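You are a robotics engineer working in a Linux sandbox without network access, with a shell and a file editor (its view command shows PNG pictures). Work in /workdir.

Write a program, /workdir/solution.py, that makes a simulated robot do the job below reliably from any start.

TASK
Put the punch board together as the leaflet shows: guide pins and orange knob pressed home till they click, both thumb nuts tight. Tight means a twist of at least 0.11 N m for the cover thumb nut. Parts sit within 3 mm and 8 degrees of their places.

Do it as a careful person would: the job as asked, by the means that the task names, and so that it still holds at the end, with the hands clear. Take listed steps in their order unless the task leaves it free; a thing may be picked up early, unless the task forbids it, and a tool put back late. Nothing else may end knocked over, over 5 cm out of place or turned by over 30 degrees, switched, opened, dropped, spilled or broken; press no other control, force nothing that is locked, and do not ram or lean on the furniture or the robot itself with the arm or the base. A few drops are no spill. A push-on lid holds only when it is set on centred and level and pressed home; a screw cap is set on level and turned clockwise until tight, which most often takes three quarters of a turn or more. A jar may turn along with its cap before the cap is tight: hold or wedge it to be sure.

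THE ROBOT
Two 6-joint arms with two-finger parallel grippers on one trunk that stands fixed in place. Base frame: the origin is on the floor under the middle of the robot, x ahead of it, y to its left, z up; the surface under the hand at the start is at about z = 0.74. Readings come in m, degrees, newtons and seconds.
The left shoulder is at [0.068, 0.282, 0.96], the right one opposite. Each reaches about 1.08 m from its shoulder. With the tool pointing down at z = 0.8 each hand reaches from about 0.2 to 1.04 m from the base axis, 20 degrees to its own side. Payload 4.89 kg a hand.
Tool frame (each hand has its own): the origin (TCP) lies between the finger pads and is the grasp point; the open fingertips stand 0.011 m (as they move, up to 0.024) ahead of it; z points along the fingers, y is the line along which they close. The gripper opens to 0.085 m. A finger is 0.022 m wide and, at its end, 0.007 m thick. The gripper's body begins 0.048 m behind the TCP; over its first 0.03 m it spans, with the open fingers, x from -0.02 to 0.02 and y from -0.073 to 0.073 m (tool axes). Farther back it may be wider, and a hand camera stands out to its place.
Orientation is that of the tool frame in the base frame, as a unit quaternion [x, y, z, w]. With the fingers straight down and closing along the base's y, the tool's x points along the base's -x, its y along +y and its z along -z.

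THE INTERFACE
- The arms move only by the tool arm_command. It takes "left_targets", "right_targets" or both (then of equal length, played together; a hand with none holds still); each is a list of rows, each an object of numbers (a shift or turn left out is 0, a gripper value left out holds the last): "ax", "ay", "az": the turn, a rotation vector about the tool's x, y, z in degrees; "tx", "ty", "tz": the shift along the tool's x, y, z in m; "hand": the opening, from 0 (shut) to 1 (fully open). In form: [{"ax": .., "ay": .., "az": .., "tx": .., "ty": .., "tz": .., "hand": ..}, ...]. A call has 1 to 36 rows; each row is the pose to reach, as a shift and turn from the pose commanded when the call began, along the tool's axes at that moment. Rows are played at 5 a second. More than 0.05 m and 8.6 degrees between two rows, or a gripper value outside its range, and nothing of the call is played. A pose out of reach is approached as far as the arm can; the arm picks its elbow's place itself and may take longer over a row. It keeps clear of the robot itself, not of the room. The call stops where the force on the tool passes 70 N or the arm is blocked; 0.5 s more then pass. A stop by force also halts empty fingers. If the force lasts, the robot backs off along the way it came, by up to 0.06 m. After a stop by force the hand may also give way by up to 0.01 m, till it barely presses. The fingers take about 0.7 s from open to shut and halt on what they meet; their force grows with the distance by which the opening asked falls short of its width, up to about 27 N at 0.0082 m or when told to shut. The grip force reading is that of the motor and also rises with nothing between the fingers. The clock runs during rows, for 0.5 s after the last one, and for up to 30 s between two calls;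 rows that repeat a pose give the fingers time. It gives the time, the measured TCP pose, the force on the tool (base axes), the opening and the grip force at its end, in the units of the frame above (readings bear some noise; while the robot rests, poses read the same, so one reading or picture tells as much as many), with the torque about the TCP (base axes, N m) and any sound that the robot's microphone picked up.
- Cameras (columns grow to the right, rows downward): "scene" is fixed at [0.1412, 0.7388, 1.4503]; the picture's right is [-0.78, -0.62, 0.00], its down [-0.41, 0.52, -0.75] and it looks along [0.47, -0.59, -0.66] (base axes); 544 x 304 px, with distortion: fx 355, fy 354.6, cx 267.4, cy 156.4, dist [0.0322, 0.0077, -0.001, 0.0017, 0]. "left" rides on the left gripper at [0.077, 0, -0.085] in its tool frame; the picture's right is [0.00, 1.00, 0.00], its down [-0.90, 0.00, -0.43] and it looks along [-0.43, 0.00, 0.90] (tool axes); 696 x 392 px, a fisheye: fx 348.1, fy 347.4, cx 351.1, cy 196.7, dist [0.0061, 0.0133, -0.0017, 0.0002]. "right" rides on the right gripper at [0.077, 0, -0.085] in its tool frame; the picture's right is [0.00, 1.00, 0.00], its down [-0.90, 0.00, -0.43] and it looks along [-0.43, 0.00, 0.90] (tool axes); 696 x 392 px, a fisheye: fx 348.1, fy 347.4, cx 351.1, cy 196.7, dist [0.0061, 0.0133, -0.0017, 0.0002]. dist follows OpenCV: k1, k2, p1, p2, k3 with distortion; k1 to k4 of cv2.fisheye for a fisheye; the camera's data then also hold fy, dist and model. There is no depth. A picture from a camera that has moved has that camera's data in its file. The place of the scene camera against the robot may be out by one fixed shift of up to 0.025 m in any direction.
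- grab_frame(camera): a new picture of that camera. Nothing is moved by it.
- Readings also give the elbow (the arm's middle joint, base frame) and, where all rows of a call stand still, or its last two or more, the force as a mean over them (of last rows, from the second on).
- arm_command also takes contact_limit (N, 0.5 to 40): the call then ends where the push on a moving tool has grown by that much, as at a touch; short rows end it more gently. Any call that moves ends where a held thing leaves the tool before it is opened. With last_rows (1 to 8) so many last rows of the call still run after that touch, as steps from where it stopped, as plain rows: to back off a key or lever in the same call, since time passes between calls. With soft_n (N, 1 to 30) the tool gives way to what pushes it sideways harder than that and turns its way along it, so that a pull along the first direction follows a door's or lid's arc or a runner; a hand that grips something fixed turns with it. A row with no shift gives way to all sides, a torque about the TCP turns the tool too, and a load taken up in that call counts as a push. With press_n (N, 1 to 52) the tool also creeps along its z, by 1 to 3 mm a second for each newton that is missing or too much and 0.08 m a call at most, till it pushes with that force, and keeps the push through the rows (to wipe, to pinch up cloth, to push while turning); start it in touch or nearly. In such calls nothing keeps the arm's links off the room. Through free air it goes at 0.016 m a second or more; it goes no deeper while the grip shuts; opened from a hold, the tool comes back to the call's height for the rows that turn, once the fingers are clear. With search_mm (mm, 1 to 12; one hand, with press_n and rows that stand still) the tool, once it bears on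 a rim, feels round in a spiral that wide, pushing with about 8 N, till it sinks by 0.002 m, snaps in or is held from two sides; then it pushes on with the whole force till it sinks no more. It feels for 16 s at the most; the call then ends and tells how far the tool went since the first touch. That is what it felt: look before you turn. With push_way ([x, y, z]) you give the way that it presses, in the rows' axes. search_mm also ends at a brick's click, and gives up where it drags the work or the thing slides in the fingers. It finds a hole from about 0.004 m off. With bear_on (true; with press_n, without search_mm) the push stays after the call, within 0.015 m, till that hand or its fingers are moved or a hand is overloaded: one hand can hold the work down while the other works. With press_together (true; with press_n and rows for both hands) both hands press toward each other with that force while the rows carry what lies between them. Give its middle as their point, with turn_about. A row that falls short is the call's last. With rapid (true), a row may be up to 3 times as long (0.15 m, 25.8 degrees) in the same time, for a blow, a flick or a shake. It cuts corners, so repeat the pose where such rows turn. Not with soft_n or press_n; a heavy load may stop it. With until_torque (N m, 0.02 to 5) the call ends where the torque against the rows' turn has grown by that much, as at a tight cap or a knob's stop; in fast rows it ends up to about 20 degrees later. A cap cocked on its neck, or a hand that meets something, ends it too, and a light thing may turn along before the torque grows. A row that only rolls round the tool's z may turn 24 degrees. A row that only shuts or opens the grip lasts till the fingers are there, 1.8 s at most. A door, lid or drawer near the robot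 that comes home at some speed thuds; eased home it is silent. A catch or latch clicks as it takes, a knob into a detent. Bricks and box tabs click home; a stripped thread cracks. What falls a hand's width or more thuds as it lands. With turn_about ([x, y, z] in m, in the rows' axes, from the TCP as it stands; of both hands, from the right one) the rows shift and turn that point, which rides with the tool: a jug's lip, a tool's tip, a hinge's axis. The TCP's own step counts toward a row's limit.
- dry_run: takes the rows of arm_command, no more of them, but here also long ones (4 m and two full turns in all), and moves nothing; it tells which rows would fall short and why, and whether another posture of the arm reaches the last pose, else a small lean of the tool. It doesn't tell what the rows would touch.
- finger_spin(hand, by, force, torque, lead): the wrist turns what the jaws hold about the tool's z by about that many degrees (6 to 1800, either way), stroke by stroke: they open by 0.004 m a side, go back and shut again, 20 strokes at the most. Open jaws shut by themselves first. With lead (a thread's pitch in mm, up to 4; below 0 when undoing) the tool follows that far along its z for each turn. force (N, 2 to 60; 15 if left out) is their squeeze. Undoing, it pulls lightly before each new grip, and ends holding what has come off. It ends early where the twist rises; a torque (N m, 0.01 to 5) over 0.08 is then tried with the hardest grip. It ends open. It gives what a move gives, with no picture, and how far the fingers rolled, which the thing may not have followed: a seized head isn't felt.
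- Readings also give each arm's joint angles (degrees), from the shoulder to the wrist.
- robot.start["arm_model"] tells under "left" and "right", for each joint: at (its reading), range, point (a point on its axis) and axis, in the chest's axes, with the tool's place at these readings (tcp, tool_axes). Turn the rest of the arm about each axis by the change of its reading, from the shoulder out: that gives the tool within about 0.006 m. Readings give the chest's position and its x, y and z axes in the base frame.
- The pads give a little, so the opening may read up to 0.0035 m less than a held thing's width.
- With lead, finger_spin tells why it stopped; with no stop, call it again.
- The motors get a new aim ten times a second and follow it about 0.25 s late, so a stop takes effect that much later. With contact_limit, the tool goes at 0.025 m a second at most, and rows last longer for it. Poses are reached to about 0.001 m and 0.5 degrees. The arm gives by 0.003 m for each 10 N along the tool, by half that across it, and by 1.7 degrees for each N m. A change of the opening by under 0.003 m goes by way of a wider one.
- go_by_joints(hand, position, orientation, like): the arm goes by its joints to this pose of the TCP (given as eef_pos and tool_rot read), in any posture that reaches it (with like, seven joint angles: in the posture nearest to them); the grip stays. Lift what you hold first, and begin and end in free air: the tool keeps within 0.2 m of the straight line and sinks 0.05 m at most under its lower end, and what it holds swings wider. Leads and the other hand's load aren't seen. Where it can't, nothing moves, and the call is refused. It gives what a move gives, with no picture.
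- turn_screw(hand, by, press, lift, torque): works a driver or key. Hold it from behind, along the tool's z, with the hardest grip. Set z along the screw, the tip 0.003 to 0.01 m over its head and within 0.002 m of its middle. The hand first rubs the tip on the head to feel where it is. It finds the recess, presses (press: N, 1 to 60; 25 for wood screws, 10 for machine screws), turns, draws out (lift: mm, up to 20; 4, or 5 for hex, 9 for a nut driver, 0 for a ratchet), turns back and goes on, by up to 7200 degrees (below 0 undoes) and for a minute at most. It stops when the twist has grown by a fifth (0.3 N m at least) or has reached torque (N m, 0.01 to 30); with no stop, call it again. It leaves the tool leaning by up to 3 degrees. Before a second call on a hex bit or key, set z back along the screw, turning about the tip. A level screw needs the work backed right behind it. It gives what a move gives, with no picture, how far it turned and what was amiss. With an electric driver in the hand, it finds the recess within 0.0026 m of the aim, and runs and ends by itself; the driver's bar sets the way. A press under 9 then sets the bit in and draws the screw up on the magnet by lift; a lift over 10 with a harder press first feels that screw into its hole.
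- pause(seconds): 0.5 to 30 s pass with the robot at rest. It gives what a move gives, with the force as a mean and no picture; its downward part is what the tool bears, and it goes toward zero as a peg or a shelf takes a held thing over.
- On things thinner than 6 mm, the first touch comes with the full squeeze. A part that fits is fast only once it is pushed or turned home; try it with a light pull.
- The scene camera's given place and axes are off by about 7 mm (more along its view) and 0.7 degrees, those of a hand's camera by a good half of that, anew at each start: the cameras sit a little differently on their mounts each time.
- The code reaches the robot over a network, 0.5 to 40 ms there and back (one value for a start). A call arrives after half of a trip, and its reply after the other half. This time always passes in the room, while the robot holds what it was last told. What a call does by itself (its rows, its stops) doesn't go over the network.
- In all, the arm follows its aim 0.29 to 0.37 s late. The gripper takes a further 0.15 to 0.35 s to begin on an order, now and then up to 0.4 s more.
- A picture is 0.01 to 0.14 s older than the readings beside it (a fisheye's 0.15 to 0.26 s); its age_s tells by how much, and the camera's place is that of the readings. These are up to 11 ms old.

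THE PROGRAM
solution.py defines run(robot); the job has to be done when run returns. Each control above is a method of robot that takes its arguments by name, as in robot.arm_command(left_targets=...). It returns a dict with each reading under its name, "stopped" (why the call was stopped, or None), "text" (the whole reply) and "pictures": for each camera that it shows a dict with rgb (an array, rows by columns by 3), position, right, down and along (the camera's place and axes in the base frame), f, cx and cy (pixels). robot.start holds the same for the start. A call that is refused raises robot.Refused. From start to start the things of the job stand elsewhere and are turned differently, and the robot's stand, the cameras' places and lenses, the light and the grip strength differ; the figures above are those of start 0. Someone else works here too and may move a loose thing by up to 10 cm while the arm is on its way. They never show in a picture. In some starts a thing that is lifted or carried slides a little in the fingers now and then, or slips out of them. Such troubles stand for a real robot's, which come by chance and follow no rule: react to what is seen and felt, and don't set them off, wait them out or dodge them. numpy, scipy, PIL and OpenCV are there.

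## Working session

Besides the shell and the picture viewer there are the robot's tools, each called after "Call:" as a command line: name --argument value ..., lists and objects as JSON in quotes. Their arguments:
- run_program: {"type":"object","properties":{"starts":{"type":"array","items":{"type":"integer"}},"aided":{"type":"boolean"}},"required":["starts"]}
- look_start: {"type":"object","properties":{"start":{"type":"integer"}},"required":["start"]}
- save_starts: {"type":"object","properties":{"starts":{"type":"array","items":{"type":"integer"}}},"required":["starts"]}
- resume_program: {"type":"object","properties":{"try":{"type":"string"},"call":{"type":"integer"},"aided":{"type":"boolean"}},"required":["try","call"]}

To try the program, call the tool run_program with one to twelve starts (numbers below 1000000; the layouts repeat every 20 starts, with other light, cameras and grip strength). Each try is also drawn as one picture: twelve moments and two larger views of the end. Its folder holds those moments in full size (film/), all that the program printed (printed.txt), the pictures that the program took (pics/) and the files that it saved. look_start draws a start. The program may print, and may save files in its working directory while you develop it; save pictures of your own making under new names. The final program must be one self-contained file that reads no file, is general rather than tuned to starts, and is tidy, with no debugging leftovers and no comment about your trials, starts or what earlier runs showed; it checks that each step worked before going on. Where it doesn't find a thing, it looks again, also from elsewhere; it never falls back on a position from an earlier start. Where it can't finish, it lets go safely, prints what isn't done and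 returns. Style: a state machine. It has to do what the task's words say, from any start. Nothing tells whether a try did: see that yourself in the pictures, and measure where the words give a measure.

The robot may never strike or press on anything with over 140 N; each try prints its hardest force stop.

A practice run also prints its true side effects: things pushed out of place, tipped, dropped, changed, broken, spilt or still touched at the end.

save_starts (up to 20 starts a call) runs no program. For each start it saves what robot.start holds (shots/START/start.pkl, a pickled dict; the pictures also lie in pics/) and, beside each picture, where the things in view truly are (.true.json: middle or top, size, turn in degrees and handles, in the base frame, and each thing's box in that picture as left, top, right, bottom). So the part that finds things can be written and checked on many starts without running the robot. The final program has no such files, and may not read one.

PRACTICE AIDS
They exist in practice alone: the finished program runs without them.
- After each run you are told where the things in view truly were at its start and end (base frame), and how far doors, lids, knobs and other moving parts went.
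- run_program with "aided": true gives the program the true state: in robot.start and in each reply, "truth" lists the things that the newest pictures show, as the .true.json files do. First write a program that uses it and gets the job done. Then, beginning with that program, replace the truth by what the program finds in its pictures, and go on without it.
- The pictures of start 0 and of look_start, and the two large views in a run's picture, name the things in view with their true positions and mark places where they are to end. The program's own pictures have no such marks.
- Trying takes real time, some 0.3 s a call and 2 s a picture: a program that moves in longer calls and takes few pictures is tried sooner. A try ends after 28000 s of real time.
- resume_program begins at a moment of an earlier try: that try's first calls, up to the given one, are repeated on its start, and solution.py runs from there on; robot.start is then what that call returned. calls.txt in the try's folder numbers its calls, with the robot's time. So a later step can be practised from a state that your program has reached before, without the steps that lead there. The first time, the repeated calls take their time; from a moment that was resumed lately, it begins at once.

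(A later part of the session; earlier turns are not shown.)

```bash
cd /workdir && grep "\] base" runs/016_start63/log.txt | awk '{k=int(substr($5,2)/3)" "int($6/3); if(k!=p) print; p=k}' | cut -c1-100; echo; grep -n "70 N\|passed" runs/016_start66/replies.txt | cut -c1-600; echo; sed -n '/STATE recover/,$p' runs/016_start67/log.txt | grep -v " rec \|route\|flat" | head -32 | cut -c1-210
```

```text
[89 t186 v41] base (775.1 120.0 740.0 | -90.0 0.0 0.0) 0.81
[113 t236 v47] base (774.9 119.9 740.0 | -90.0 0.0 0.0) 0.81
[152 t313 v55] base (775.2 120.1 740.0 | -90.0 0.0 0.0) 0.81
[169 t358 v61] base (775.2 119.8 739.9 | -89.9 0.0 0.0) 0.85
[179 t378 v63] base (775.1 120.0 739.9 | -89.9 0.0 0.0) 0.81
[222 t480 v76] base (775.4 119.8 739.9 | -89.9 0.0 0.0) 0.83
[234 t500 v79] base (776.1 120.1 739.9 | -89.9 0.0 0.0) 0.84
[249 t529 v84] base (776.1 119.7 739.9 | -90.0 0.0 0.0) 0.85
[274 t581 v91] base (776.2 120.0 739.9 | -89.8 0.0 0.0) 0.76
[286 t607 v94] base (776.1 119.9 739.9 | -90.0 0.0 0.0) 0.79
[305 t647 v101] base (745.9 132.8 740.0 | -98.5 0.0 0.0) 0.68
[308 t651 v102] base (732.5 134.6 740.0 | -98.4 -0.0 0.0) 0.69
[311 t654 v103] base (719.0 136.1 740.0 | -98.7 -0.0 0.0) 0.65
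[314 t657 v104] base (705.5 138.8 740.0 | -98.7 0.0 0.0) 0.69
[317 t660 v105] base (692.5 140.6 740.0 | -98.7 -0.0 -0.0) 0.67
[320 t663 v106] base (679.5 143.6 740.0 | -98.6 0.0 0.0) 0.69
[323 t666 v107] base (666.4 145.8 740.0 | -98.7 -0.0 0.0) 0.70
[326 t670 v108] base (653.2 148.5 740.0 | -98.6 0.0 -0.0) 0.71
[329 t673 v109] base (639.3 150.8 740.0 | -98.7 0.0 0.0) 0.70
[332 t676 v110] base (625.1 153.0 740.0 | -98.7 -0.0 0.0) 0.68
[335 t680 v111] base (611.6 155.1 740.0 | -98.6 0.0 0.0) 0.65
[338 t683 v112] base (598.5 156.9 740.0 | -98.6 0.0 0.0) 0.64
[341 t686 v113] base (585.7 157.7 740.0 | -98.6 -0.0 0.0) 0.59
[344 t689 v114] base (573.0 156.6 740.0 | -99.2 -0.0 0.0) 0.48
[348 t696 v116] base (570.0 158.2 740.0 | -99.4 -0.0 0.0) 0.30
[418 t852 v133] base (569.7 158.2 740.0 | -99.6 -0.0 0.0) 0.66
[431 t1026 v135] base (570.6 158.7 740.0 | -99.6 -0.0 0.0) 0.67
[463 t1245 v143] base (570.7 159.8 740.0 | -99.7 -0.0 0.0) 0.72
[478 t1284 v147] base (570.4 158.5 740.0 | -99.6 -0.0 0.0) 0.60
[508 t1339 v152] base (570.6 159.1 740.0 | -99.6 -0.0 0.0) 0.69
[522 t1372 v156] base (570.4 158.6 740.0 | -99.4 -0.0 0.0) 0.54
[541 t1412 v162] base (570.9 159.3 740.0 | -99.6 -0.0 0.0) 0.74

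143:#215 t: 456.4 | left_eef_pos: [0.9204, 0.0048, 0.7774] | left_tool_rot: [0.339, 0.875, -0.124, 0.324] | left_force: [-0.2, 0.3, 0.8] | left_mean force: [-0.75, 0.89, 1.07] | left_moment: [-0.01, 0.03, -0.03] | left_width: 0.0149 | left_grip_force: 1.8 | stops so far: 1, the hardest at 70 N | stopped in row 2 (left hand): the force on the tool passed its limit at 70 N (the readings are from after the stop); the commanded pose is now the measured one
144:#216 t: 458.2 | left_eef_pos: [0.9204, 0.0046, 0.7777] | left_tool_rot: [0.339, 0.875, -0.124, 0.324] | left_force: [-0.6, -0.1, -0.4] | left_mean force: [0.06, 0.18, 0.03] | left_moment: [-0.02, 0.01, -0.02] | left_width: 0.0576 | left_grip_force: 0.1 | stops so far: 1, the hardest at 70 N
145:#217 t: 459.6 | left_eef_pos: [0.9205, 0.0048, 0.7938] | left_tool_rot: [0.339, 0.875, -0.124, 0.324] | left_force: [-0.9, 0.0, -0.9] | left_moment: [-0.01, 0.0, 0.0] | left_width: 0.0576 | left_grip_force: 0.2 | stops so far: 1, the hardest at 70 N
146:#218 t: 461.4 | left_eef_pos: [0.9194, 0.0042, 0.859] | left_tool_rot: [0.339, 0.875, -0.124, 0.324] | left_force: [-0.7, 0.0, 0.3] | left_moment: [0.04, 0.01, 0.01] | left_width: 0.0576 | left_grip_force: 0.1 | stops so far: 1, the hardest at 70 N
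147:#219 t: 466.3 | left_eef_pos: [0.4306, 0.4799, 0.9777] | left_tool_rot: [0.001, 1.0, -0.001, 0.002] | left_force: [-0.6, 0.6, 0.5] | left_mean force: [-0.26, 0.08, 0.16] | left_moment: [-0.02, 0.03, -0.03] | left_width: 0.0576 | left_grip_force: 0.1 | stops so far: 1, the hardest at 70 N
148:#220 t: 471.2 | right_eef_pos: [0.9245, -0.03, 0.8527] | right_tool_rot: [-0.562, 0.8, 0.118, 0.172] | right_force: [-0.2, 0.3, -0.5] | right_mean force: [0.29, 0.02, 0.04] | right_moment: [0.03, -0.02, 0.02] | right_width: 0.085 | right_grip_force: 0.0 | stops so far: 1, the hardest at 70 N
149:#222 t: 473.7 | right_eef_pos: [0.899, 0.0208, 0.8446] | right_tool_rot: [-0.52, 0.823, -0.166, 0.156] | right_force: [0.2, -0.3, 0.4] | right_mean force: [0.05, 0.16, 0.18] | right_moment: [0.0, -0.02, -0.03] | right_width: 0.085 | right_grip_force: 0.1 | stops so far: 1, the hardest at 70 N
150:#224 t: 477.4 | right_eef_pos: [0.9078, -0.0202, 0.8635] | right_tool_rot: [-0.216, 0.964, 0.034, 0.153] | right_force: [0.8, 0.1, -0.4] | right_mean force: [-0.02, 0.02, 0.06] | right_moment: [0.01, 0.02, 0.0] | right_width: 0.085 | right_grip_force: 0.0 | stops so far: 1, the hardest at 70 N
151:#226 t: 479.5 | right_eef_pos: [0.9375, 0.0307, 0.8523] | right_tool_rot: [-0.226, 0.934, 0.066, 0.269] | right_force: [0.2, 0.1, -0.3] | right_mean force: [-0.25, 0.15, 0.12] | right_moment: [-0.01, -0.02, 0.02] | right_width: 0.085 | right_grip_force: 0.1 | stops so far: 1, the hardest at 70 N
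152:#228 t: 481.6 | right_eef_pos: [0.8748, 0.0568, 0.8652] | right_tool_rot: [-0.26, 0.96, 0.024, 0.103] | right_force: [-0.7, 0.4, -0.1] | right_mean force: [-0.33, -0.01, -0.2] | right_moment: [0.02, 0.02, -0.01] | right_width: 0.085 | right_grip_force: 0.1 | stops so far: 1, the hardest at 70 N
153:#230 t: 483.6 | right_eef_pos: [0.8489, -0.0298, 0.8662] | right_tool_rot: [-0.23, 0.972, 0.01, 0.052] | right_force: [-0.4, -1.3, 0.0] | right_mean force: [0.09, -0.23, -0.07] | right_moment: [0.02, -0.01, 0.03] | right_width: 0.085 | right_grip_force: 0.1 | stops so far: 1, the hardest at 70 N
154:#232 t: 485.7 | right_eef_pos: [0.9134, -0.098, 0.8649] | right_tool_rot: [-0.179, 0.979, 0.018, 0.101] | right_force: [-0.1, -0.4, 0.2] | right_mean force: [0.0, 0.17, 0.0] | right_moment: [0.01, 0.0, -0.01] | right_width: 0.085 | right_grip_force: 0.1 | stops so far: 1, the hardest at 70 N
155:#234 t: 487.6 | right_eef_pos: [0.9744, -0.0553, 0.8592] | right_tool_rot: [-0.187, 0.96, 0.039, 0.204] | right_force: [-0.3, 0.5, 0.5] | right_mean force: [0.54, 0.01, 0.29] | right_moment: [-0.02, -0.01, 0.01] | right_width: 0.085 | right_grip_force: 0.0 | stops so far: 1, the hardest at 70 N
156:#236 t: 494.3 | right_eef_pos: [0.9233, -0.0507, 0.8432] | right_tool_rot: [0.455, 0.87, 0.168, 0.091] | right_force: [-0.7, 0.0, 0.1] | right_mean force: [-0.1, 0.01, -0.24] | right_moment: [0.01, 0.0, -0.03] | right_width: 0.085 | right_grip_force: 0.1 | stops so far: 1, the hardest at 70 N
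157:#238 t: 496.1 | right_eef_pos: [0.922, -0.0365, 0.8463] | right_tool_rot: [0.469, 0.868, 0.106, 0.122] | right_force: [-0.3, 0.7, -0.3] | right_mean force: [0.36, 0.03, 0.14] | right_moment: [0.0, 0.01, -0.01] | right_width: 0.085 | right_grip_force: 0.1 | stops so far: 1, the hardest at 70 N
158:#240 t: 502.1 | right_eef_pos: [0.4291, -0.4807, 0.9795] | right_tool_rot: [-0.001, 1.0, 0.001, 0.001] | right_force: [-0.2, 0.5, -1.0] | right_mean force: [-0.13, -0.07, 0.42] | right_moment: [0.01, 0.0, 0.01] | right_width: 0.085 | right_grip_force: 0.0 | stops so far: 1, the hardest at 70 N
159:#241 t: 507.1 | left_eef_pos: [0.931, -0.0021, 0.8467] | left_tool_rot: [0.355, 0.905, -0.088, 0.219] | left_force: [0.7, -0.3, 0.6] | left_mean force: [0.29, -0.39, -0.06] | left_moment: [-0.02, 0.02, -0.03] | left_width: 0.0509 | left_grip_force: 0.1 | stops so far: 1, the hardest at 70 N
160:#242 t: 508.9 | left_eef_pos: [0.9313, -0.0033, 0.8012] | left_tool_rot: [0.355, 0.905, -0.087, 0.218] | left_force: [0.0, 0.3, -0.7] | left_mean force: [-0.17, 0.33, 0.1] | left_moment: [-0.01, -0.01, -0.02] | left_width: 0.0509 | left_grip_force: 0.1 | stops so far: 1, the hardest at 70 N
161:#244 t: 512.1 | left_eef_pos: [0.9307, -0.0026, 0.7662] | left_tool_rot: [0.355, 0.905, -0.088, 0.219] | left_force: [-0.4, 0.2, -0.3] | left_moment: [0.02, 0.03, 0.0] | left_width: 0.0509 | left_grip_force: 0.0 | stops so far: 1, the hardest at 70 N
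162:#245 t: 513.9 | left_eef_pos: [0.9306, -0.0027, 0.7663] | left_tool_rot: [0.355, 0.905, -0.088, 0.219] | left_force: [-0.1, 0.3, -0.2] | left_mean force: [-0.08, -0.1, -0.02] | left_moment: [-0.01, 0.0, 0.03] | left_width: 0.0439 | left_grip_force: 41.4 | stops so far: 1, the hardest at 70 N
163:#247 t: 515.8 | left_eef_pos: [0.9304, -0.0028, 0.7786] | left_tool_rot: [0.355, 0.905, -0.087, 0.218] | left_force: [-0.5, -0.1, -0.7] | left_moment: [0.0, 0.02, -0.01] | left_width: 0.0439 | left_grip_force: 41.3 | stops so far: 1, the hardest at 70 N
164:#248 t: 517.1 | left_eef_pos: [0.9303, -0.0029, 0.7854] | left_tool_rot: [0.355, 0.905, -0.087, 0.218] | left_force: [0.5, 0.7, -1.6] | left_moment: [-0.01, 0.0, 0.01] | left_width: 0.0439 | left_grip_force: 41.5 | stops so far: 1, the hardest at 70 N
165:#249 t: 521.9 | left_eef_pos: [0.7251, 0.0496, 0.8364] | left_tool_rot: [-0.165, 0.982, -0.015, -0.086] | left_force: [-0.3, -0.5, -1.7] | left_mean force: [-0.28, 0.29, -1.36] | left_moment: [-0.02, 0.02, -0.04] | left_width: 0.0439 | left_grip_force: 41.2 | stops so far: 1, the hardest at 70 N
166:#251 t: 524.0 | left_eef_pos: [0.7255, 0.0495, 0.8142] | left_tool_rot: [-0.165, 0.982, -0.015, -0.086] | left_force: [0.2, 0.1, -2.1] | left_moment: [0.0, -0.03, 0.01] | left_width: 0.0439 | left_grip_force: 41.9 | stops so far: 1, the hardest at 70 N
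167:#252 t: 527.0 | left_eef_pos: [0.7253, 0.0495, 0.8033] | left_tool_rot: [-0.165, 0.982, -0.015, -0.086] | left_force: [-0.1, -1.3, -1.0] | left_moment: [0.01, 0.0, 0.01] | left_width: 0.0439 | left_grip_force: 41.6 | stops so far: 1, the hardest at 70 N
168:#253 t: 529.2 | left_eef_pos: [0.7256, 0.0494, 0.7953] | left_tool_rot: [-0.165, 0.982, -0.015, -0.086] | left_force: [-0.2, 0.3, 0.6] | left_moment: [-0.02, 0.0, 0.0] | left_width: 0.0439 | left_grip_force: 41.6 | stops so far: 1, the hardest at 70 N | stopped in row 8 (left hand): the force on the tool changed by as much as was asked; the commanded pose now lies on the row's line, as far along as the tool got
169:#254 t: 530.8 | left_eef_pos: [0.7256, 0.0494, 0.7953] | left_tool_rot: [-0.165, 0.982, -0.015, -0.086] | left_force: [0.6, 0.4, 0.0] | left_mean force: [0.14, 0.05, 0.03] | left_moment: [0.02, 0.0, -0.02] | left_width: 0.0524 | left_grip_force: 0.0 | stops so far: 1, the hardest at 70 N
170:#255 t: 532.2 | left_eef_pos: [0.7254, 0.049, 0.8112] | left_tool_rot: [-0.165, 0.982, -0.015, -0.085] | left_force: [0.7, 0.6, -0.4] | left_moment: [0.02, -0.03, 0.0] | left_width: 0.0524 | left_grip_force: 0.2 | stops so far: 1, the hardest at 70 N
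171:#256 t: 534.0 | left_eef_pos: [0.725, 0.0493, 0.8765] | left_tool_rot: [-0.165, 0.982, -0.015, -0.085] | left_force: [-0.6, 0.8, -0.5] | left_moment: [0.01, -0.04, 0.0] | left_width: 0.0524 | left_grip_force: 0.0 | stops so far: 1, the hardest at 70 N
172:#257 t: 537.3 | left_eef_pos: [0.7274, 0.0095, 0.8697] | left_tool_rot: [0.243, 0.951, 0.184, 0.049] | left_force: [0.5, 0.2, 0.2] | left_mean force: [0.34, -0.36, -0.15] | left_moment: [0.0, -0.02, 0.01] | left_width: 0.0854 | left_grip_force: 0.1 | stops so far: 1, the hardest at 70 N
173:#259 t: 540.2 | left_eef_pos: [0.7652, 0.0786, 0.8692] | left_tool_rot: [0.244, 0.951, -0.184, -0.045] | left_force: [0.0, 0.4, 0.0] | left_mean force: [0.14, -0.15, 0.14] | left_moment: [0.01, 0.01, -0.02] | left_width: 0.0854 | left_grip_force: 0.1 | stops so far: 1, the hardest at 70 N
174:#261 t: 544.1 | left_eef_pos: [0.6765, 0.4764, 0.8504] | left_tool_rot: [-0.076, 0.979, 0.189, -0.015] | left_force: [-0.3, 0.1, -0.5] | left_mean force: [0.09, 0.24, -0.27] | left_moment: [0.01, 0.03, -0.01] | left_width: 0.0854 | left_grip_force: 0.0 | stops so far: 1, the hardest at 70 N
175:#263 t: 547.0 | left_eef_pos: [0.6637, 0.5592, 0.85] | left_tool_rot: [-0.078, 0.978, -0.192, 0.014] | left_force: [0.0, 0.0, 0.3] | left_mean force: [0.1, -0.29, 0.08] | left_moment: [0.01, -0.02, 0.0] | left_width: 0.0854 | left_grip_force: 0.0 | stops so far: 1, the hardest at 70 N
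176:#265 t: 549.7 | left_eef_pos: [0.6509, 0.5143, 0.8258] | left_tool_rot: [-0.069, 0.998, 0.0, -0.001] | left_force: [0.1, 0.2, 0.4] | left_mean force: [-0.37, -0.16, 0.13] | left_moment: [0.03, 0.0, -0.01] | left_width: 0.04 | left_grip_force: 0.0 | stops so far: 1, the hardest at 70 N
177:#266 t: 551.5 | left_eef_pos: [0.6508, 0.5145, 0.782] | left_tool_rot: [-0.069, 0.998, 0.0, -0.001] | left_force: [1.0, 0.2, 0.3] | left_mean force: [0.29, -0.1, 0.04] | left_moment: [0.01, -0.03, -0.01] | left_width: 0.04 | left_grip_force: 0.1 | stops so far: 1, the hardest at 70 N
178:#268 t: 553.6 | left_eef_pos: [0.6509, 0.5145, 0.7655] | left_tool_rot: [-0.069, 0.998, 0.0, -0.001] | left_force: [-0.1, 0.2, 0.0] | left_moment: [0.03, 0.01, -0.02] | left_width: 0.04 | left_grip_force: 0.0 | stops so far: 1, the hardest at 70 N
179:#269 t: 555.2 | left_eef_pos: [0.6509, 0.5145, 0.7655] | left_tool_rot: [-0.069, 0.998, 0.0, -0.001] | left_force: [0.6, 0.3, -0.1] | left_mean force: [0.01, -0.09, -0.01] | left_moment: [-0.01, -0.01, 0.0] | left_width: 0.0261 | left_grip_force: 41.9 | stops so far: 1, the hardest at 70 N
180:#271 t: 557.0 | left_eef_pos: [0.651, 0.5145, 0.7778] | left_tool_rot: [-0.069, 0.998, 0.0, -0.001] | left_force: [-0.7, -0.1, -0.6] | left_moment: [-0.01, -0.01, 0.01] | left_width: 0.0261 | left_grip_force: 41.6 | stops so far: 1, the hardest at 70 N
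181:#272 t: 558.4 | left_eef_pos: [0.6509, 0.5145, 0.7822] | left_tool_rot: [-0.069, 0.998, 0.0, -0.001] | left_force: [-0.5, -1.0, 0.6] | left_moment: [-0.02, 0.0, 0.02] | left_width: 0.0261 | left_grip_force: 41.7 | stops so far: 1, the hardest at 70 N
182:#273 t: 566.2 | left_eef_pos: [0.9201, 0.2624, 0.7832] | left_tool_rot: [-0.517, 0.856, 0.0, 0.001] | left_force: [0.0, 0.6, -0.4] | left_moment: [0.02, -0.02, -0.01] | left_width: 0.0261 | left_grip_force: 41.7 | stops so far: 1, the hardest at 70 N
183:#274 t: 573.8 | left_eef_pos: [0.7483, -0.031, 0.8409] | left_tool_rot: [0.815, -0.579, 0.001, -0.001] | left_force: [-0.2, 0.6, 0.2] | left_mean force: [0.01, -0.18, -0.41] | left_moment: [0.01, -0.01, -0.05] | left_width: 0.0261 | left_grip_force: 42.0 | stops so far: 1, the hardest at 70 N
184:#276 t: 575.3 | left_eef_pos: [0.748, -0.0309, 0.8354] | left_tool_rot: [0.815, -0.579, 0.0, -0.001] | left_force: [0.4, -0.8, 0.5] | left_moment: [-0.03, 0.01, 0.02] | left_width: 0.0261 | left_grip_force: 42.5 | stops so far: 1, the hardest at 70 N
185:#277 t: 578.3 | left_eef_pos: [0.7476, -0.0302, 0.8248] | left_tool_rot: [0.815, -0.579, 0.001, -0.001] | left_force: [-0.7, -0.3, -0.1] | left_moment: [0.01, -0.01, 0.01] | left_width: 0.0261 | left_grip_force: 41.9 | stops so far: 1, the hardest at 70 N
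186:#278 t: 586.1 | left_eef_pos: [0.7477, -0.031, 0.7757] | left_tool_rot: [0.815, -0.579, 0.0, -0.001] | left_force: [-0.2, 0.1, 0.7] | left_moment: [-0.01, -0.01, 0.0] | left_width: 0.0261 | left_grip_force: 41.6 | stops so far: 1, the hardest at 70 N | stopped in row 36 (left hand): the force on the tool changed by as much as was asked; the commanded pose now lies on the row's line, as far along as the tool got
187:#279 t: 587.7 | left_eef_pos: [0.7477, -0.031, 0.7757] | left_tool_rot: [0.815, -0.579, 0.0, -0.001] | left_force: [0.1, -0.5, -0.6] | left_mean force: [0.12, -0.12, 0.33] | left_moment: [-0.01, -0.02, 0.03] | left_width: 0.0337 | left_grip_force: 0.0 | stops so far: 1, the hardest at 70 N
< truncated lines 79-194 >
..., 0.0, 0.002] | left_force: [0.2, 0.2, -0.8] | left_mean force: [-0.14, -0.04, 0.13] | left_moment: [-0.01, 0.01, 0.04] | left_width: 0.0852 | left_grip_force: 0.0 | stops so far: 1, the hardest at 70 N
304:#440 t: 1212.4 | left_eef_pos: [0.7357, -0.0387, 0.8652] | left_tool_rot: [0.293, 0.956, 0.0, 0.001] | left_force: [-0.5, 0.0, -0.4] | left_mean force: [-0.25, -0.14, -0.05] | left_moment: [0.01, -0.04, -0.01] | left_width: 0.0852 | left_grip_force: 0.1 | stops so far: 1, the hardest at 70 N
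305:#442 t: 1214.5 | left_eef_pos: [0.8211, 0.0152, 0.8649] | left_tool_rot: [0.243, 0.97, -0.001, -0.001] | left_force: [0.1, -0.9, -0.8] | left_mean force: [0.18, 0.11, 0.03] | left_moment: [0.04, -0.02, 0.03] | left_width: 0.0852 | left_grip_force: 0.0 | stops so far: 1, the hardest at 70 N
306:#444 t: 1224.5 | left_eef_pos: [0.4299, 0.4791, 0.9804] | left_tool_rot: [-0.001, 1.0, 0.003, 0.0] | left_force: [0.6, 0.3, 0.4] | left_mean force: [-0.18, 0.17, 0.14] | left_moment: [0.0, 0.02, -0.01] | left_width: 0.0852 | left_grip_force: 0.0 | stops so far: 1, the hardest at 70 N
307:#445 t: 1228.8 | right_eef_pos: [0.724, 0.0121, 0.8795] | right_tool_rot: [0.293, 0.937, 0.183, 0.057] | right_force: [0.3, -1.1, 0.0] | right_mean force: [0.12, 0.18, 0.31] | right_moment: [0.03, -0.02, 0.03] | right_width: 0.0852 | right_grip_force: 0.0 | stops so far: 1, the hardest at 70 N
308:#447 t: 1231.3 | right_eef_pos: [0.7518, 0.0631, 0.887] | right_tool_rot: [0.303, 0.948, -0.099, 0.006] | right_force: [1.3, -0.7, 0.4] | right_mean force: [0.24, 0.01, -0.11] | right_moment: [0.0, 0.0, 0.03] | right_width: 0.0852 | right_grip_force: 0.0 | stops so far: 1, the hardest at 70 N
309:#449 t: 1236.6 | right_eef_pos: [0.7369, 0.0547, 0.8932] | right_tool_rot: [-0.256, 0.967, 0.0, 0.001] | right_force: [-0.3, -0.4, 0.5] | right_mean force: [0.24, 0.02, -0.06] | right_moment: [0.0, 0.03, -0.03] | right_width: 0.0 | right_grip_force: 30.5 | stops so far: 1, the hardest at 70 N
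310:#450 t: 1239.6 | right_eef_pos: [0.7369, 0.0545, 0.8389] | right_tool_rot: [-0.256, 0.967, 0.0, 0.001] | right_force: [-0.2, -0.5, 0.7] | right_moment: [-0.01, -0.03, 0.02] | right_width: 0.0 | right_grip_force: 30.3 | stops so far: 1, the hardest at 70 N
311:#451 t: 1241.6 | right_eef_pos: [0.7368, 0.0546, 0.8349] | right_tool_rot: [-0.256, 0.967, 0.0, 0.001] | right_force: [-0.8, -0.7, 1.5] | right_moment: [-0.01, -0.01, -0.02] | right_width: 0.0 | right_grip_force: 30.5 | stops so far: 1, the hardest at 70 N | stopped in row 8 (right hand): the force on the tool changed by as much as was asked; the commanded pose now lies on the row's line, as far along as the tool got
312:#452 t: 1244.4 | right_eef_pos: [0.737, 0.0547, 0.8333] | right_tool_rot: [-0.257, 0.966, 0.0, 0.0] | right_force: [-3.1, -2.2, 16.3] | right_mean force: [-2.9, -1.38, 14.14] | right_moment: [-0.1, 0.25, -0.01] | right_width: 0.0 | right_grip_force: 32.3 | heard: snap | stops so far: 1, the hardest at 70 N
313:#453 t: 1245.8 | right_eef_pos: [0.7369, 0.0547, 0.8335] | right_tool_rot: [-0.256, 0.967, 0.0, 0.0] | right_force: [-1.1, -0.6, 8.1] | right_mean force: [-1.59, -1.1, 8.03] | right_moment: [-0.03, 0.1, 0.03] | right_width: 0.0 | right_grip_force: 32.1 | stops so far: 1, the hardest at 70 N
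314:#454 t: 1247.1 | right_eef_pos: [0.7369, 0.0547, 0.8338] | right_tool_rot: [-0.256, 0.967, 0.0, 0.001] | right_force: [0.2, -0.9, 2.4] | right_mean force: [0.23, 0.0, 1.04] | right_moment: [0.0, -0.01, -0.02] | right_width: 0.0 | right_grip_force: 30.0 | stops so far: 1, the hardest at 70 N
315:#455 t: 1248.5 | right_eef_pos: [0.7379, 0.0541, 0.8499] | right_tool_rot: [-0.256, 0.967, 0.0, 0.001] | right_force: [-0.1, -0.7, -1.1] | right_moment: [-0.04, -0.02, 0.02] | right_width: 0.0 | right_grip_force: 30.5 | stops so far: 1, the hardest at 70 N
316:#456 t: 1250.3 | right_eef_pos: [0.7376, 0.0541, 0.9143] | right_tool_rot: [-0.256, 0.967, 0.0, 0.001] | right_force: [0.3, 0.9, -0.3] | right_moment: [0.0, -0.01, 0.02] | right_width: 0.0 | right_grip_force: 30.0 | stops so far: 1, the hardest at 70 N
317:#457 t: 1252.5 | right_eef_pos: [0.7697, 0.0307, 0.8795] | right_tool_rot: [-0.298, 0.935, 0.18, -0.06] | right_force: [0.1, 0.1, -0.7] | right_mean force: [0.3, -0.27, 0.01] | right_moment: [0.01, 0.01, 0.01] | right_width: 0.0846 | right_grip_force: 0.1 | stops so far: 1, the hardest at 70 N
318:#459 t: 1255.5 | right_eef_pos: [0.7245, 0.0951, 0.8794] | right_tool_rot: [-0.298, 0.935, -0.183, 0.057] | right_force: [0.0, 0.6, -0.5] | right_mean force: [0.01, 0.06, -0.2] | right_moment: [0.0, 0.02, -0.01] | right_width: 0.0846 | right_grip_force: 0.0 | stops so far: 1, the hardest at 70 N
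319:#461 t: 1261.0 | right_eef_pos: [0.7351, 0.0669, 0.8879] | right_tool_rot: [0.847, -0.529, -0.041, 0.016] | right_force: [-0.7, -0.3, 0.8] | right_mean force: [0.1, -0.17, 0.17] | right_moment: [0.0, 0.0, -0.01] | right_width: 0.0846 | right_grip_force: 0.0 | stops so far: 1, the hardest at 70 N
320:#463 t: 1263.3 | right_eef_pos: [0.6906, 0.0521, 0.8809] | right_tool_rot: [0.83, -0.525, 0.102, -0.159] | right_force: [0.2, 0.6, -0.3] | right_mean force: [-0.09, -0.05, 0.0] | right_moment: [0.03, 0.03, -0.04] | right_width: 0.0846 | right_grip_force: 0.0 | stops so far: 1, the hardest at 70 N
321:#465 t: 1272.4 | right_eef_pos: [0.9011, -0.3689, 0.9015] | right_tool_rot: [-0.057, 0.98, 0.19, -0.012] | right_force: [0.9, 0.5, 0.7] | right_mean force: [0.14, 0.05, 0.09] | right_moment: [-0.03, -0.01, -0.02] | right_width: 0.0846 | right_grip_force: 0.0 | stops so far: 1, the hardest at 70 N
322:#467 t: 1275.2 | right_eef_pos: [0.8911, -0.2862, 0.9022] | right_tool_rot: [-0.053, 0.98, -0.191, 0.011] | right_force: [-0.3, -0.6, -0.6] | right_mean force: [0.11, 0.14, 0.02] | right_moment: [0.02, -0.01, 0.0] | right_width: 0.0846 | right_grip_force: 0.1 | stops so far: 1, the hardest at 70 N
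323:#469 t: 1278.3 | right_eef_pos: [0.8796, -0.329, 0.9272] | right_tool_rot: [-0.032, 0.999, -0.004, 0.0] | right_force: [0.1, -0.5, 0.1] | right_mean force: [-0.16, -0.21, -0.05] | right_moment: [-0.01, 0.0, 0.0] | right_width: 0.0263 | right_grip_force: 0.1 | stops so far: 1, the hardest at 70 N
324:#470 t: 1280.1 | right_eef_pos: [0.8804, -0.3294, 0.8819] | right_tool_rot: [-0.033, 0.999, -0.001, -0.003] | right_force: [-0.5, 0.6, 0.1] | right_mean force: [0.17, 0.11, -0.05] | right_moment: [0.0, 0.0, 0.03] | right_width: 0.0263 | right_grip_force: 0.1 | stops so far: 1, the hardest at 70 N
325:#472 t: 1285.3 | right_eef_pos: [0.88, -0.33, 0.8186] | right_tool_rot: [-0.033, 0.999, -0.001, -0.003] | right_force: [-0.6, 0.7, -0.3] | right_moment: [-0.01, -0.01, 0.0] | right_width: 0.0263 | right_grip_force: 0.2 | stops so far: 1, the hardest at 70 N
326:#473 t: 1287.2 | right_eef_pos: [0.88, -0.33, 0.8187] | right_tool_rot: [-0.033, 0.999, -0.001, -0.003] | right_force: [0.6, 0.7, -0.1] | right_mean force: [-0.03, 0.05, 0.24] | right_moment: [0.02, 0.02, 0.02] | right_width: 0.0122 | right_grip_force: 42.1 | stops so far: 1, the hardest at 70 N
327:#474 t: 1289.0 | right_eef_pos: [0.8803, -0.3293, 0.8306] | right_tool_rot: [-0.033, 0.999, -0.001, -0.003] | right_force: [0.2, 0.4, -1.2] | right_moment: [0.01, -0.04, 0.04] | right_width: 0.0122 | right_grip_force: 42.4 | stops so far: 1, the hardest at 70 N
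328:#475 t: 1290.9 | right_eef_pos: [0.8799, -0.33, 0.8512] | right_tool_rot: [-0.033, 0.999, -0.001, -0.003] | right_force: [0.3, 0.3, -0.6] | right_moment: [0.0, 0.0, 0.01] | right_width: 0.0122 | right_grip_force: 41.7 | stops so far: 1, the hardest at 70 N
329:#476 t: 1296.4 | right_eef_pos: [0.7083, -0.1137, 0.8287] | right_tool_rot: [-0.15, 0.989, -0.003, 0.0] | right_force: [-0.2, -0.9, -0.5] | right_moment: [-0.02, 0.0, 0.03] | right_width: 0.0122 | right_grip_force: 41.8 | stops so far: 1, the hardest at 70 N
330:#477 t: 1301.6 | right_eef_pos: [0.6553, 0.1443, 0.8566] | right_tool_rot: [-0.262, 0.965, 0.001, 0.001] | right_force: [-0.2, 0.7, -0.7] | right_mean force: [0.18, -0.06, -0.22] | right_moment: [0.03, -0.01, 0.01] | right_width: 0.0122 | right_grip_force: 41.6 | stops so far: 1, the hardest at 70 N
331:#479 t: 1303.5 | right_eef_pos: [0.6568, 0.1442, 0.8483] | right_tool_rot: [-0.262, 0.965, 0.001, 0.001] | right_force: [-0.1, 0.5, 0.5] | right_moment: [-0.01, -0.01, 0.03] | right_width: 0.0122 | right_grip_force: 41.5 | stops so far: 1, the hardest at 70 N
332:#480 t: 1306.7 | right_eef_pos: [0.6561, 0.1451, 0.8371] | right_tool_rot: [-0.262, 0.965, 0.001, 0.001] | right_force: [-0.9, 0.4, 0.9] | right_moment: [0.05, 0.02, 0.01] | right_width: 0.0122 | right_grip_force: 41.7 | stops so far: 1, the hardest at 70 N
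333:#481 t: 1309.9 | right_eef_pos: [0.6558, 0.1448, 0.8228] | right_tool_rot: [-0.262, 0.965, 0.001, 0.001] | right_force: [0.0, 0.2, 0.6] | right_moment: [0.04, 0.0, -0.01] | right_width: 0.0122 | right_grip_force: 41.8 | stops so far: 1, the hardest at 70 N | stopped in row 13 (right hand): the force on the tool changed by as much as was asked; the commanded pose now lies on the row's line, as far along as the tool got
334:#482 t: 1311.5 | right_eef_pos: [0.6558, 0.1449, 0.8228] | right_tool_rot: [-0.262, 0.965, 0.001, 0.001] | right_force: [0.1, 0.1, 0.6] | right_mean force: [-0.02, -0.1, 0.36] | right_moment: [0.0, -0.02, 0.01] | right_width: 0.0204 | right_grip_force: 0.0 | stops so far: 1, the hardest at 70 N
335:#483 t: 1312.9 | right_eef_pos: [0.6566, 0.1443, 0.8385] | right_tool_rot: [-0.262, 0.965, 0.001, 0.001] | right_force: [0.7, -0.1, 0.1] | right_moment: [-0.01, 0.01, -0.02] | right_width: 0.0204 | right_grip_force: 0.0 | stops so far: 1, the hardest at 70 N
336:#484 t: 1314.7 | right_eef_pos: [0.6561, 0.1446, 0.904] | right_tool_rot: [-0.262, 0.965, 0.001, 0.001] | right_force: [-0.3, -0.8, 0.2] | right_moment: [0.0, -0.01, -0.01] | right_width: 0.0204 | right_grip_force: 0.1 | stops so far: 1, the hardest at 70 N
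337:#485 t: 1317.0 | right_eef_pos: [0.7333, 0.0794, 0.8837] | right_tool_rot: [-0.33, 0.925, 0.179, -0.064] | right_force: [0.4, 0.1, 0.3] | right_mean force: [0.09, 0.21, 0.2] | right_moment: [0.02, -0.01, 0.01] | right_width: 0.0852 | right_grip_force: 0.1 | stops so far: 1, the hardest at 70 N
338:#487 t: 1319.9 | right_eef_pos: [0.6646, 0.145, 0.9191] | right_tool_rot: [-0.33, 0.925, -0.181, 0.061] | right_force: [0.1, -0.1, 0.2] | right_mean force: [0.04, -0.09, -0.33] | right_moment: [-0.02, 0.01, -0.02] | right_width: 0.0852 | right_grip_force: 0.1 | stops so far: 1, the hardest at 70 N
339:#489 t: 1325.1 | right_eef_pos: [0.4303, -0.4796, 0.9808] | right_tool_rot: [-0.003, 1.0, -0.002, 0.001] | right_force: [0.5, 0.2, 0.1] | right_mean force: [-0.24, -0.1, 0.05] | right_moment: [0.01, -0.01, 0.04] | right_width: 0.0852 | right_grip_force: 0.2 | stops so far: 1, the hardest at 70 N
340:#490 t: 1329.0 | left_eef_pos: [0.6612, 0.0373, 0.9283] | left_tool_rot: [0.591, 0.784, 0.154, 0.112] | left_force: [0.4, -0.7, -0.2] | left_mean force: [0.22, 0.15, 0.01] | left_moment: [0.0, 0.05, 0.0] | left_width: 0.0852 | left_grip_force: 0.0 | stops so far: 1, the hardest at 70 N
341:#492 t: 1331.7 | left_eef_pos: [0.7708, 0.0809, 0.9325] | left_tool_rot: [0.599, 0.785, -0.142, -0.065] | left_force: [-0.4, 0.4, 0.5] | left_mean force: [-0.12, -0.17, -0.32] | left_moment: [0.01, 0.01, 0.02] | left_width: 0.0852 | left_grip_force: 0.0 | stops so far: 1, the hardest at 70 N
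342:#494 t: 1336.0 | left_eef_pos: [0.7232, -0.004, 0.9325] | left_tool_rot: [-0.141, 0.977, 0.157, 0.014] | left_force: [-0.4, -0.3, 0.6] | left_mean force: [-0.11, 0.01, -0.01] | left_moment: [0.0, 0.0, 0.01] | left_width: 0.0852 | left_grip_force: 0.1 | stops so far: 1, the hardest at 70 N
343:#496 t: 1338.7 | left_eef_pos: [0.7025, 0.1117, 0.9293] | left_tool_rot: [-0.138, 0.972, -0.187, 0.029] | left_force: [-0.1, -0.4, 0.1] | left_mean force: [-0.02, -0.08, -0.05] | left_moment: [0.0, 0.0, -0.03] | left_width: 0.0852 | left_grip_force: 0.1 | stops so far: 1, the hardest at 70 N
344:#498 t: 1346.8 | left_eef_pos: [0.4303, 0.4784, 0.9799] | left_tool_rot: [0.0, 1.0, 0.002, 0.001] | left_force: [-0.2, 0.5, -0.5] | left_mean force: [0.15, 0.4, 0.18] | left_moment: [0.03, 0.0, 0.05] | left_width: 0.0852 | left_grip_force: 0.0 | stops so far: 1, the hardest at 70 N
345:#499 t: 1348.4 | right_eef_pos: [0.4302, -0.4797, 0.9808] | right_tool_rot: [0.002, 1.0, -0.001, 0.002] | right_force: [0.4, 0.0, 0.0] | right_mean force: [0.33, -0.03, 0.43] | right_moment: [0.0, 0.0, 0.02] | right_width: 0.0852 | right_grip_force: 0.3 | stops so far: 1, the hardest at 70 N

[108 t224 v44] STATE recover left guide pin
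[110 t227 v44] STATE search left guide pin
[122 t240 v50] base (735.8 38.2 740.0 | -84.5 0.0 0.0) 0.77
[122 t240 v50]    stand left guide pin (624.9 370.2 746.0 | -89.9 -0.1 0.0) 0.08
[122 t240 v50] found left guide pin (641.8 181.5 744.2 | 64.8 1.9 90.0) 0.66
[122 t240 v50] STATE locate left guide pin
[126 t250 v52] located (641.4 181.9 743.0 | 64.8 -0.0 90.0) [658.36 173.88 743.  ] True TRUE [659. 173. 743.] tilt 90 z [0.739, 0.747]
[126 t250 v52] STATE pick left guide pin
[126 t250 v52] STATE locate left guide pin
[130 t260 v54] located (640.9 182.0 743.0 | 64.7 -0.0 90.0) [657.88 174.   743.  ] True TRUE [659. 173. 743.] tilt 90 z [0.739, 0.747]
[130 t260 v54] STATE pick left guide pin
[130 t260 v54] STATE locate left guide pin
[134 t270 v56] located (641.6 181.8 743.0 | 64.0 -0.0 90.0) [658.42 173.55 743.  ] True TRUE [659. 173. 743.] tilt 90 z [0.739, 0.747]
[134 t270 v56] STATE pick left guide pin
[134 t270 v56] STATE locate left guide pin
[138 t280 v58] located (641.7 181.7 743.0 | 64.7 -0.0 90.0) [658.7  173.67 743.  ] True TRUE [659. 173. 743.] tilt 90 z [0.739, 0.747]
[138 t280 v58] STATE pick left guide pin
[138 t280 v58] STATE locate left guide pin
[142 t290 v60] located (641.1 181.8 743.0 | 64.9 0.0 90.0) [658.09 173.87 743.  ] True TRUE [659. 173. 743.] tilt 90 z [0.739, 0.747]
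[142 t290 v60] STATE pick left guide pin
[142 t290 v60] STATE locate left guide pin
[146 t300 v62] located (641.4 181.8 743.0 | 64.2 -0.0 90.0) [658.33 173.6  743.  ] True TRUE [659. 173. 743.] tilt 90 z [0.739, 0.747]
[146 t300 v62] STATE pick left guide pin
[146 t300 v62] STATE locate left guide pin
[150 t310 v64] located (641.5 182.0 743.0 | 64.6 -0.0 90.0) [658.43 173.98 743.  ] True TRUE [659. 173. 743.] tilt 90 z [0.739, 0.747]
[150 t310 v64] STATE pick left guide pin
[150 t310 v64] STATE locate left guide pin
[154 t321 v66] located (641.1 181.9 743.0 | 64.6 0.0 90.0) [658.03 173.8  743.  ] True TRUE [659. 173. 743.] tilt 90 z [0.739, 0.747]
[154 t321 v66] STATE pick left guide pin
[154 t321 v66] STATE locate left guide pin
[158 t331 v68] located (641.6 181.8 743.0 | 64.3 -0.0 90.0) [658.48 173.64 743.  ] True TRUE [659. 173. 743.] tilt 90 z [0.739, 0.747]
[158 t331 v68] STATE pick left guide pin
```

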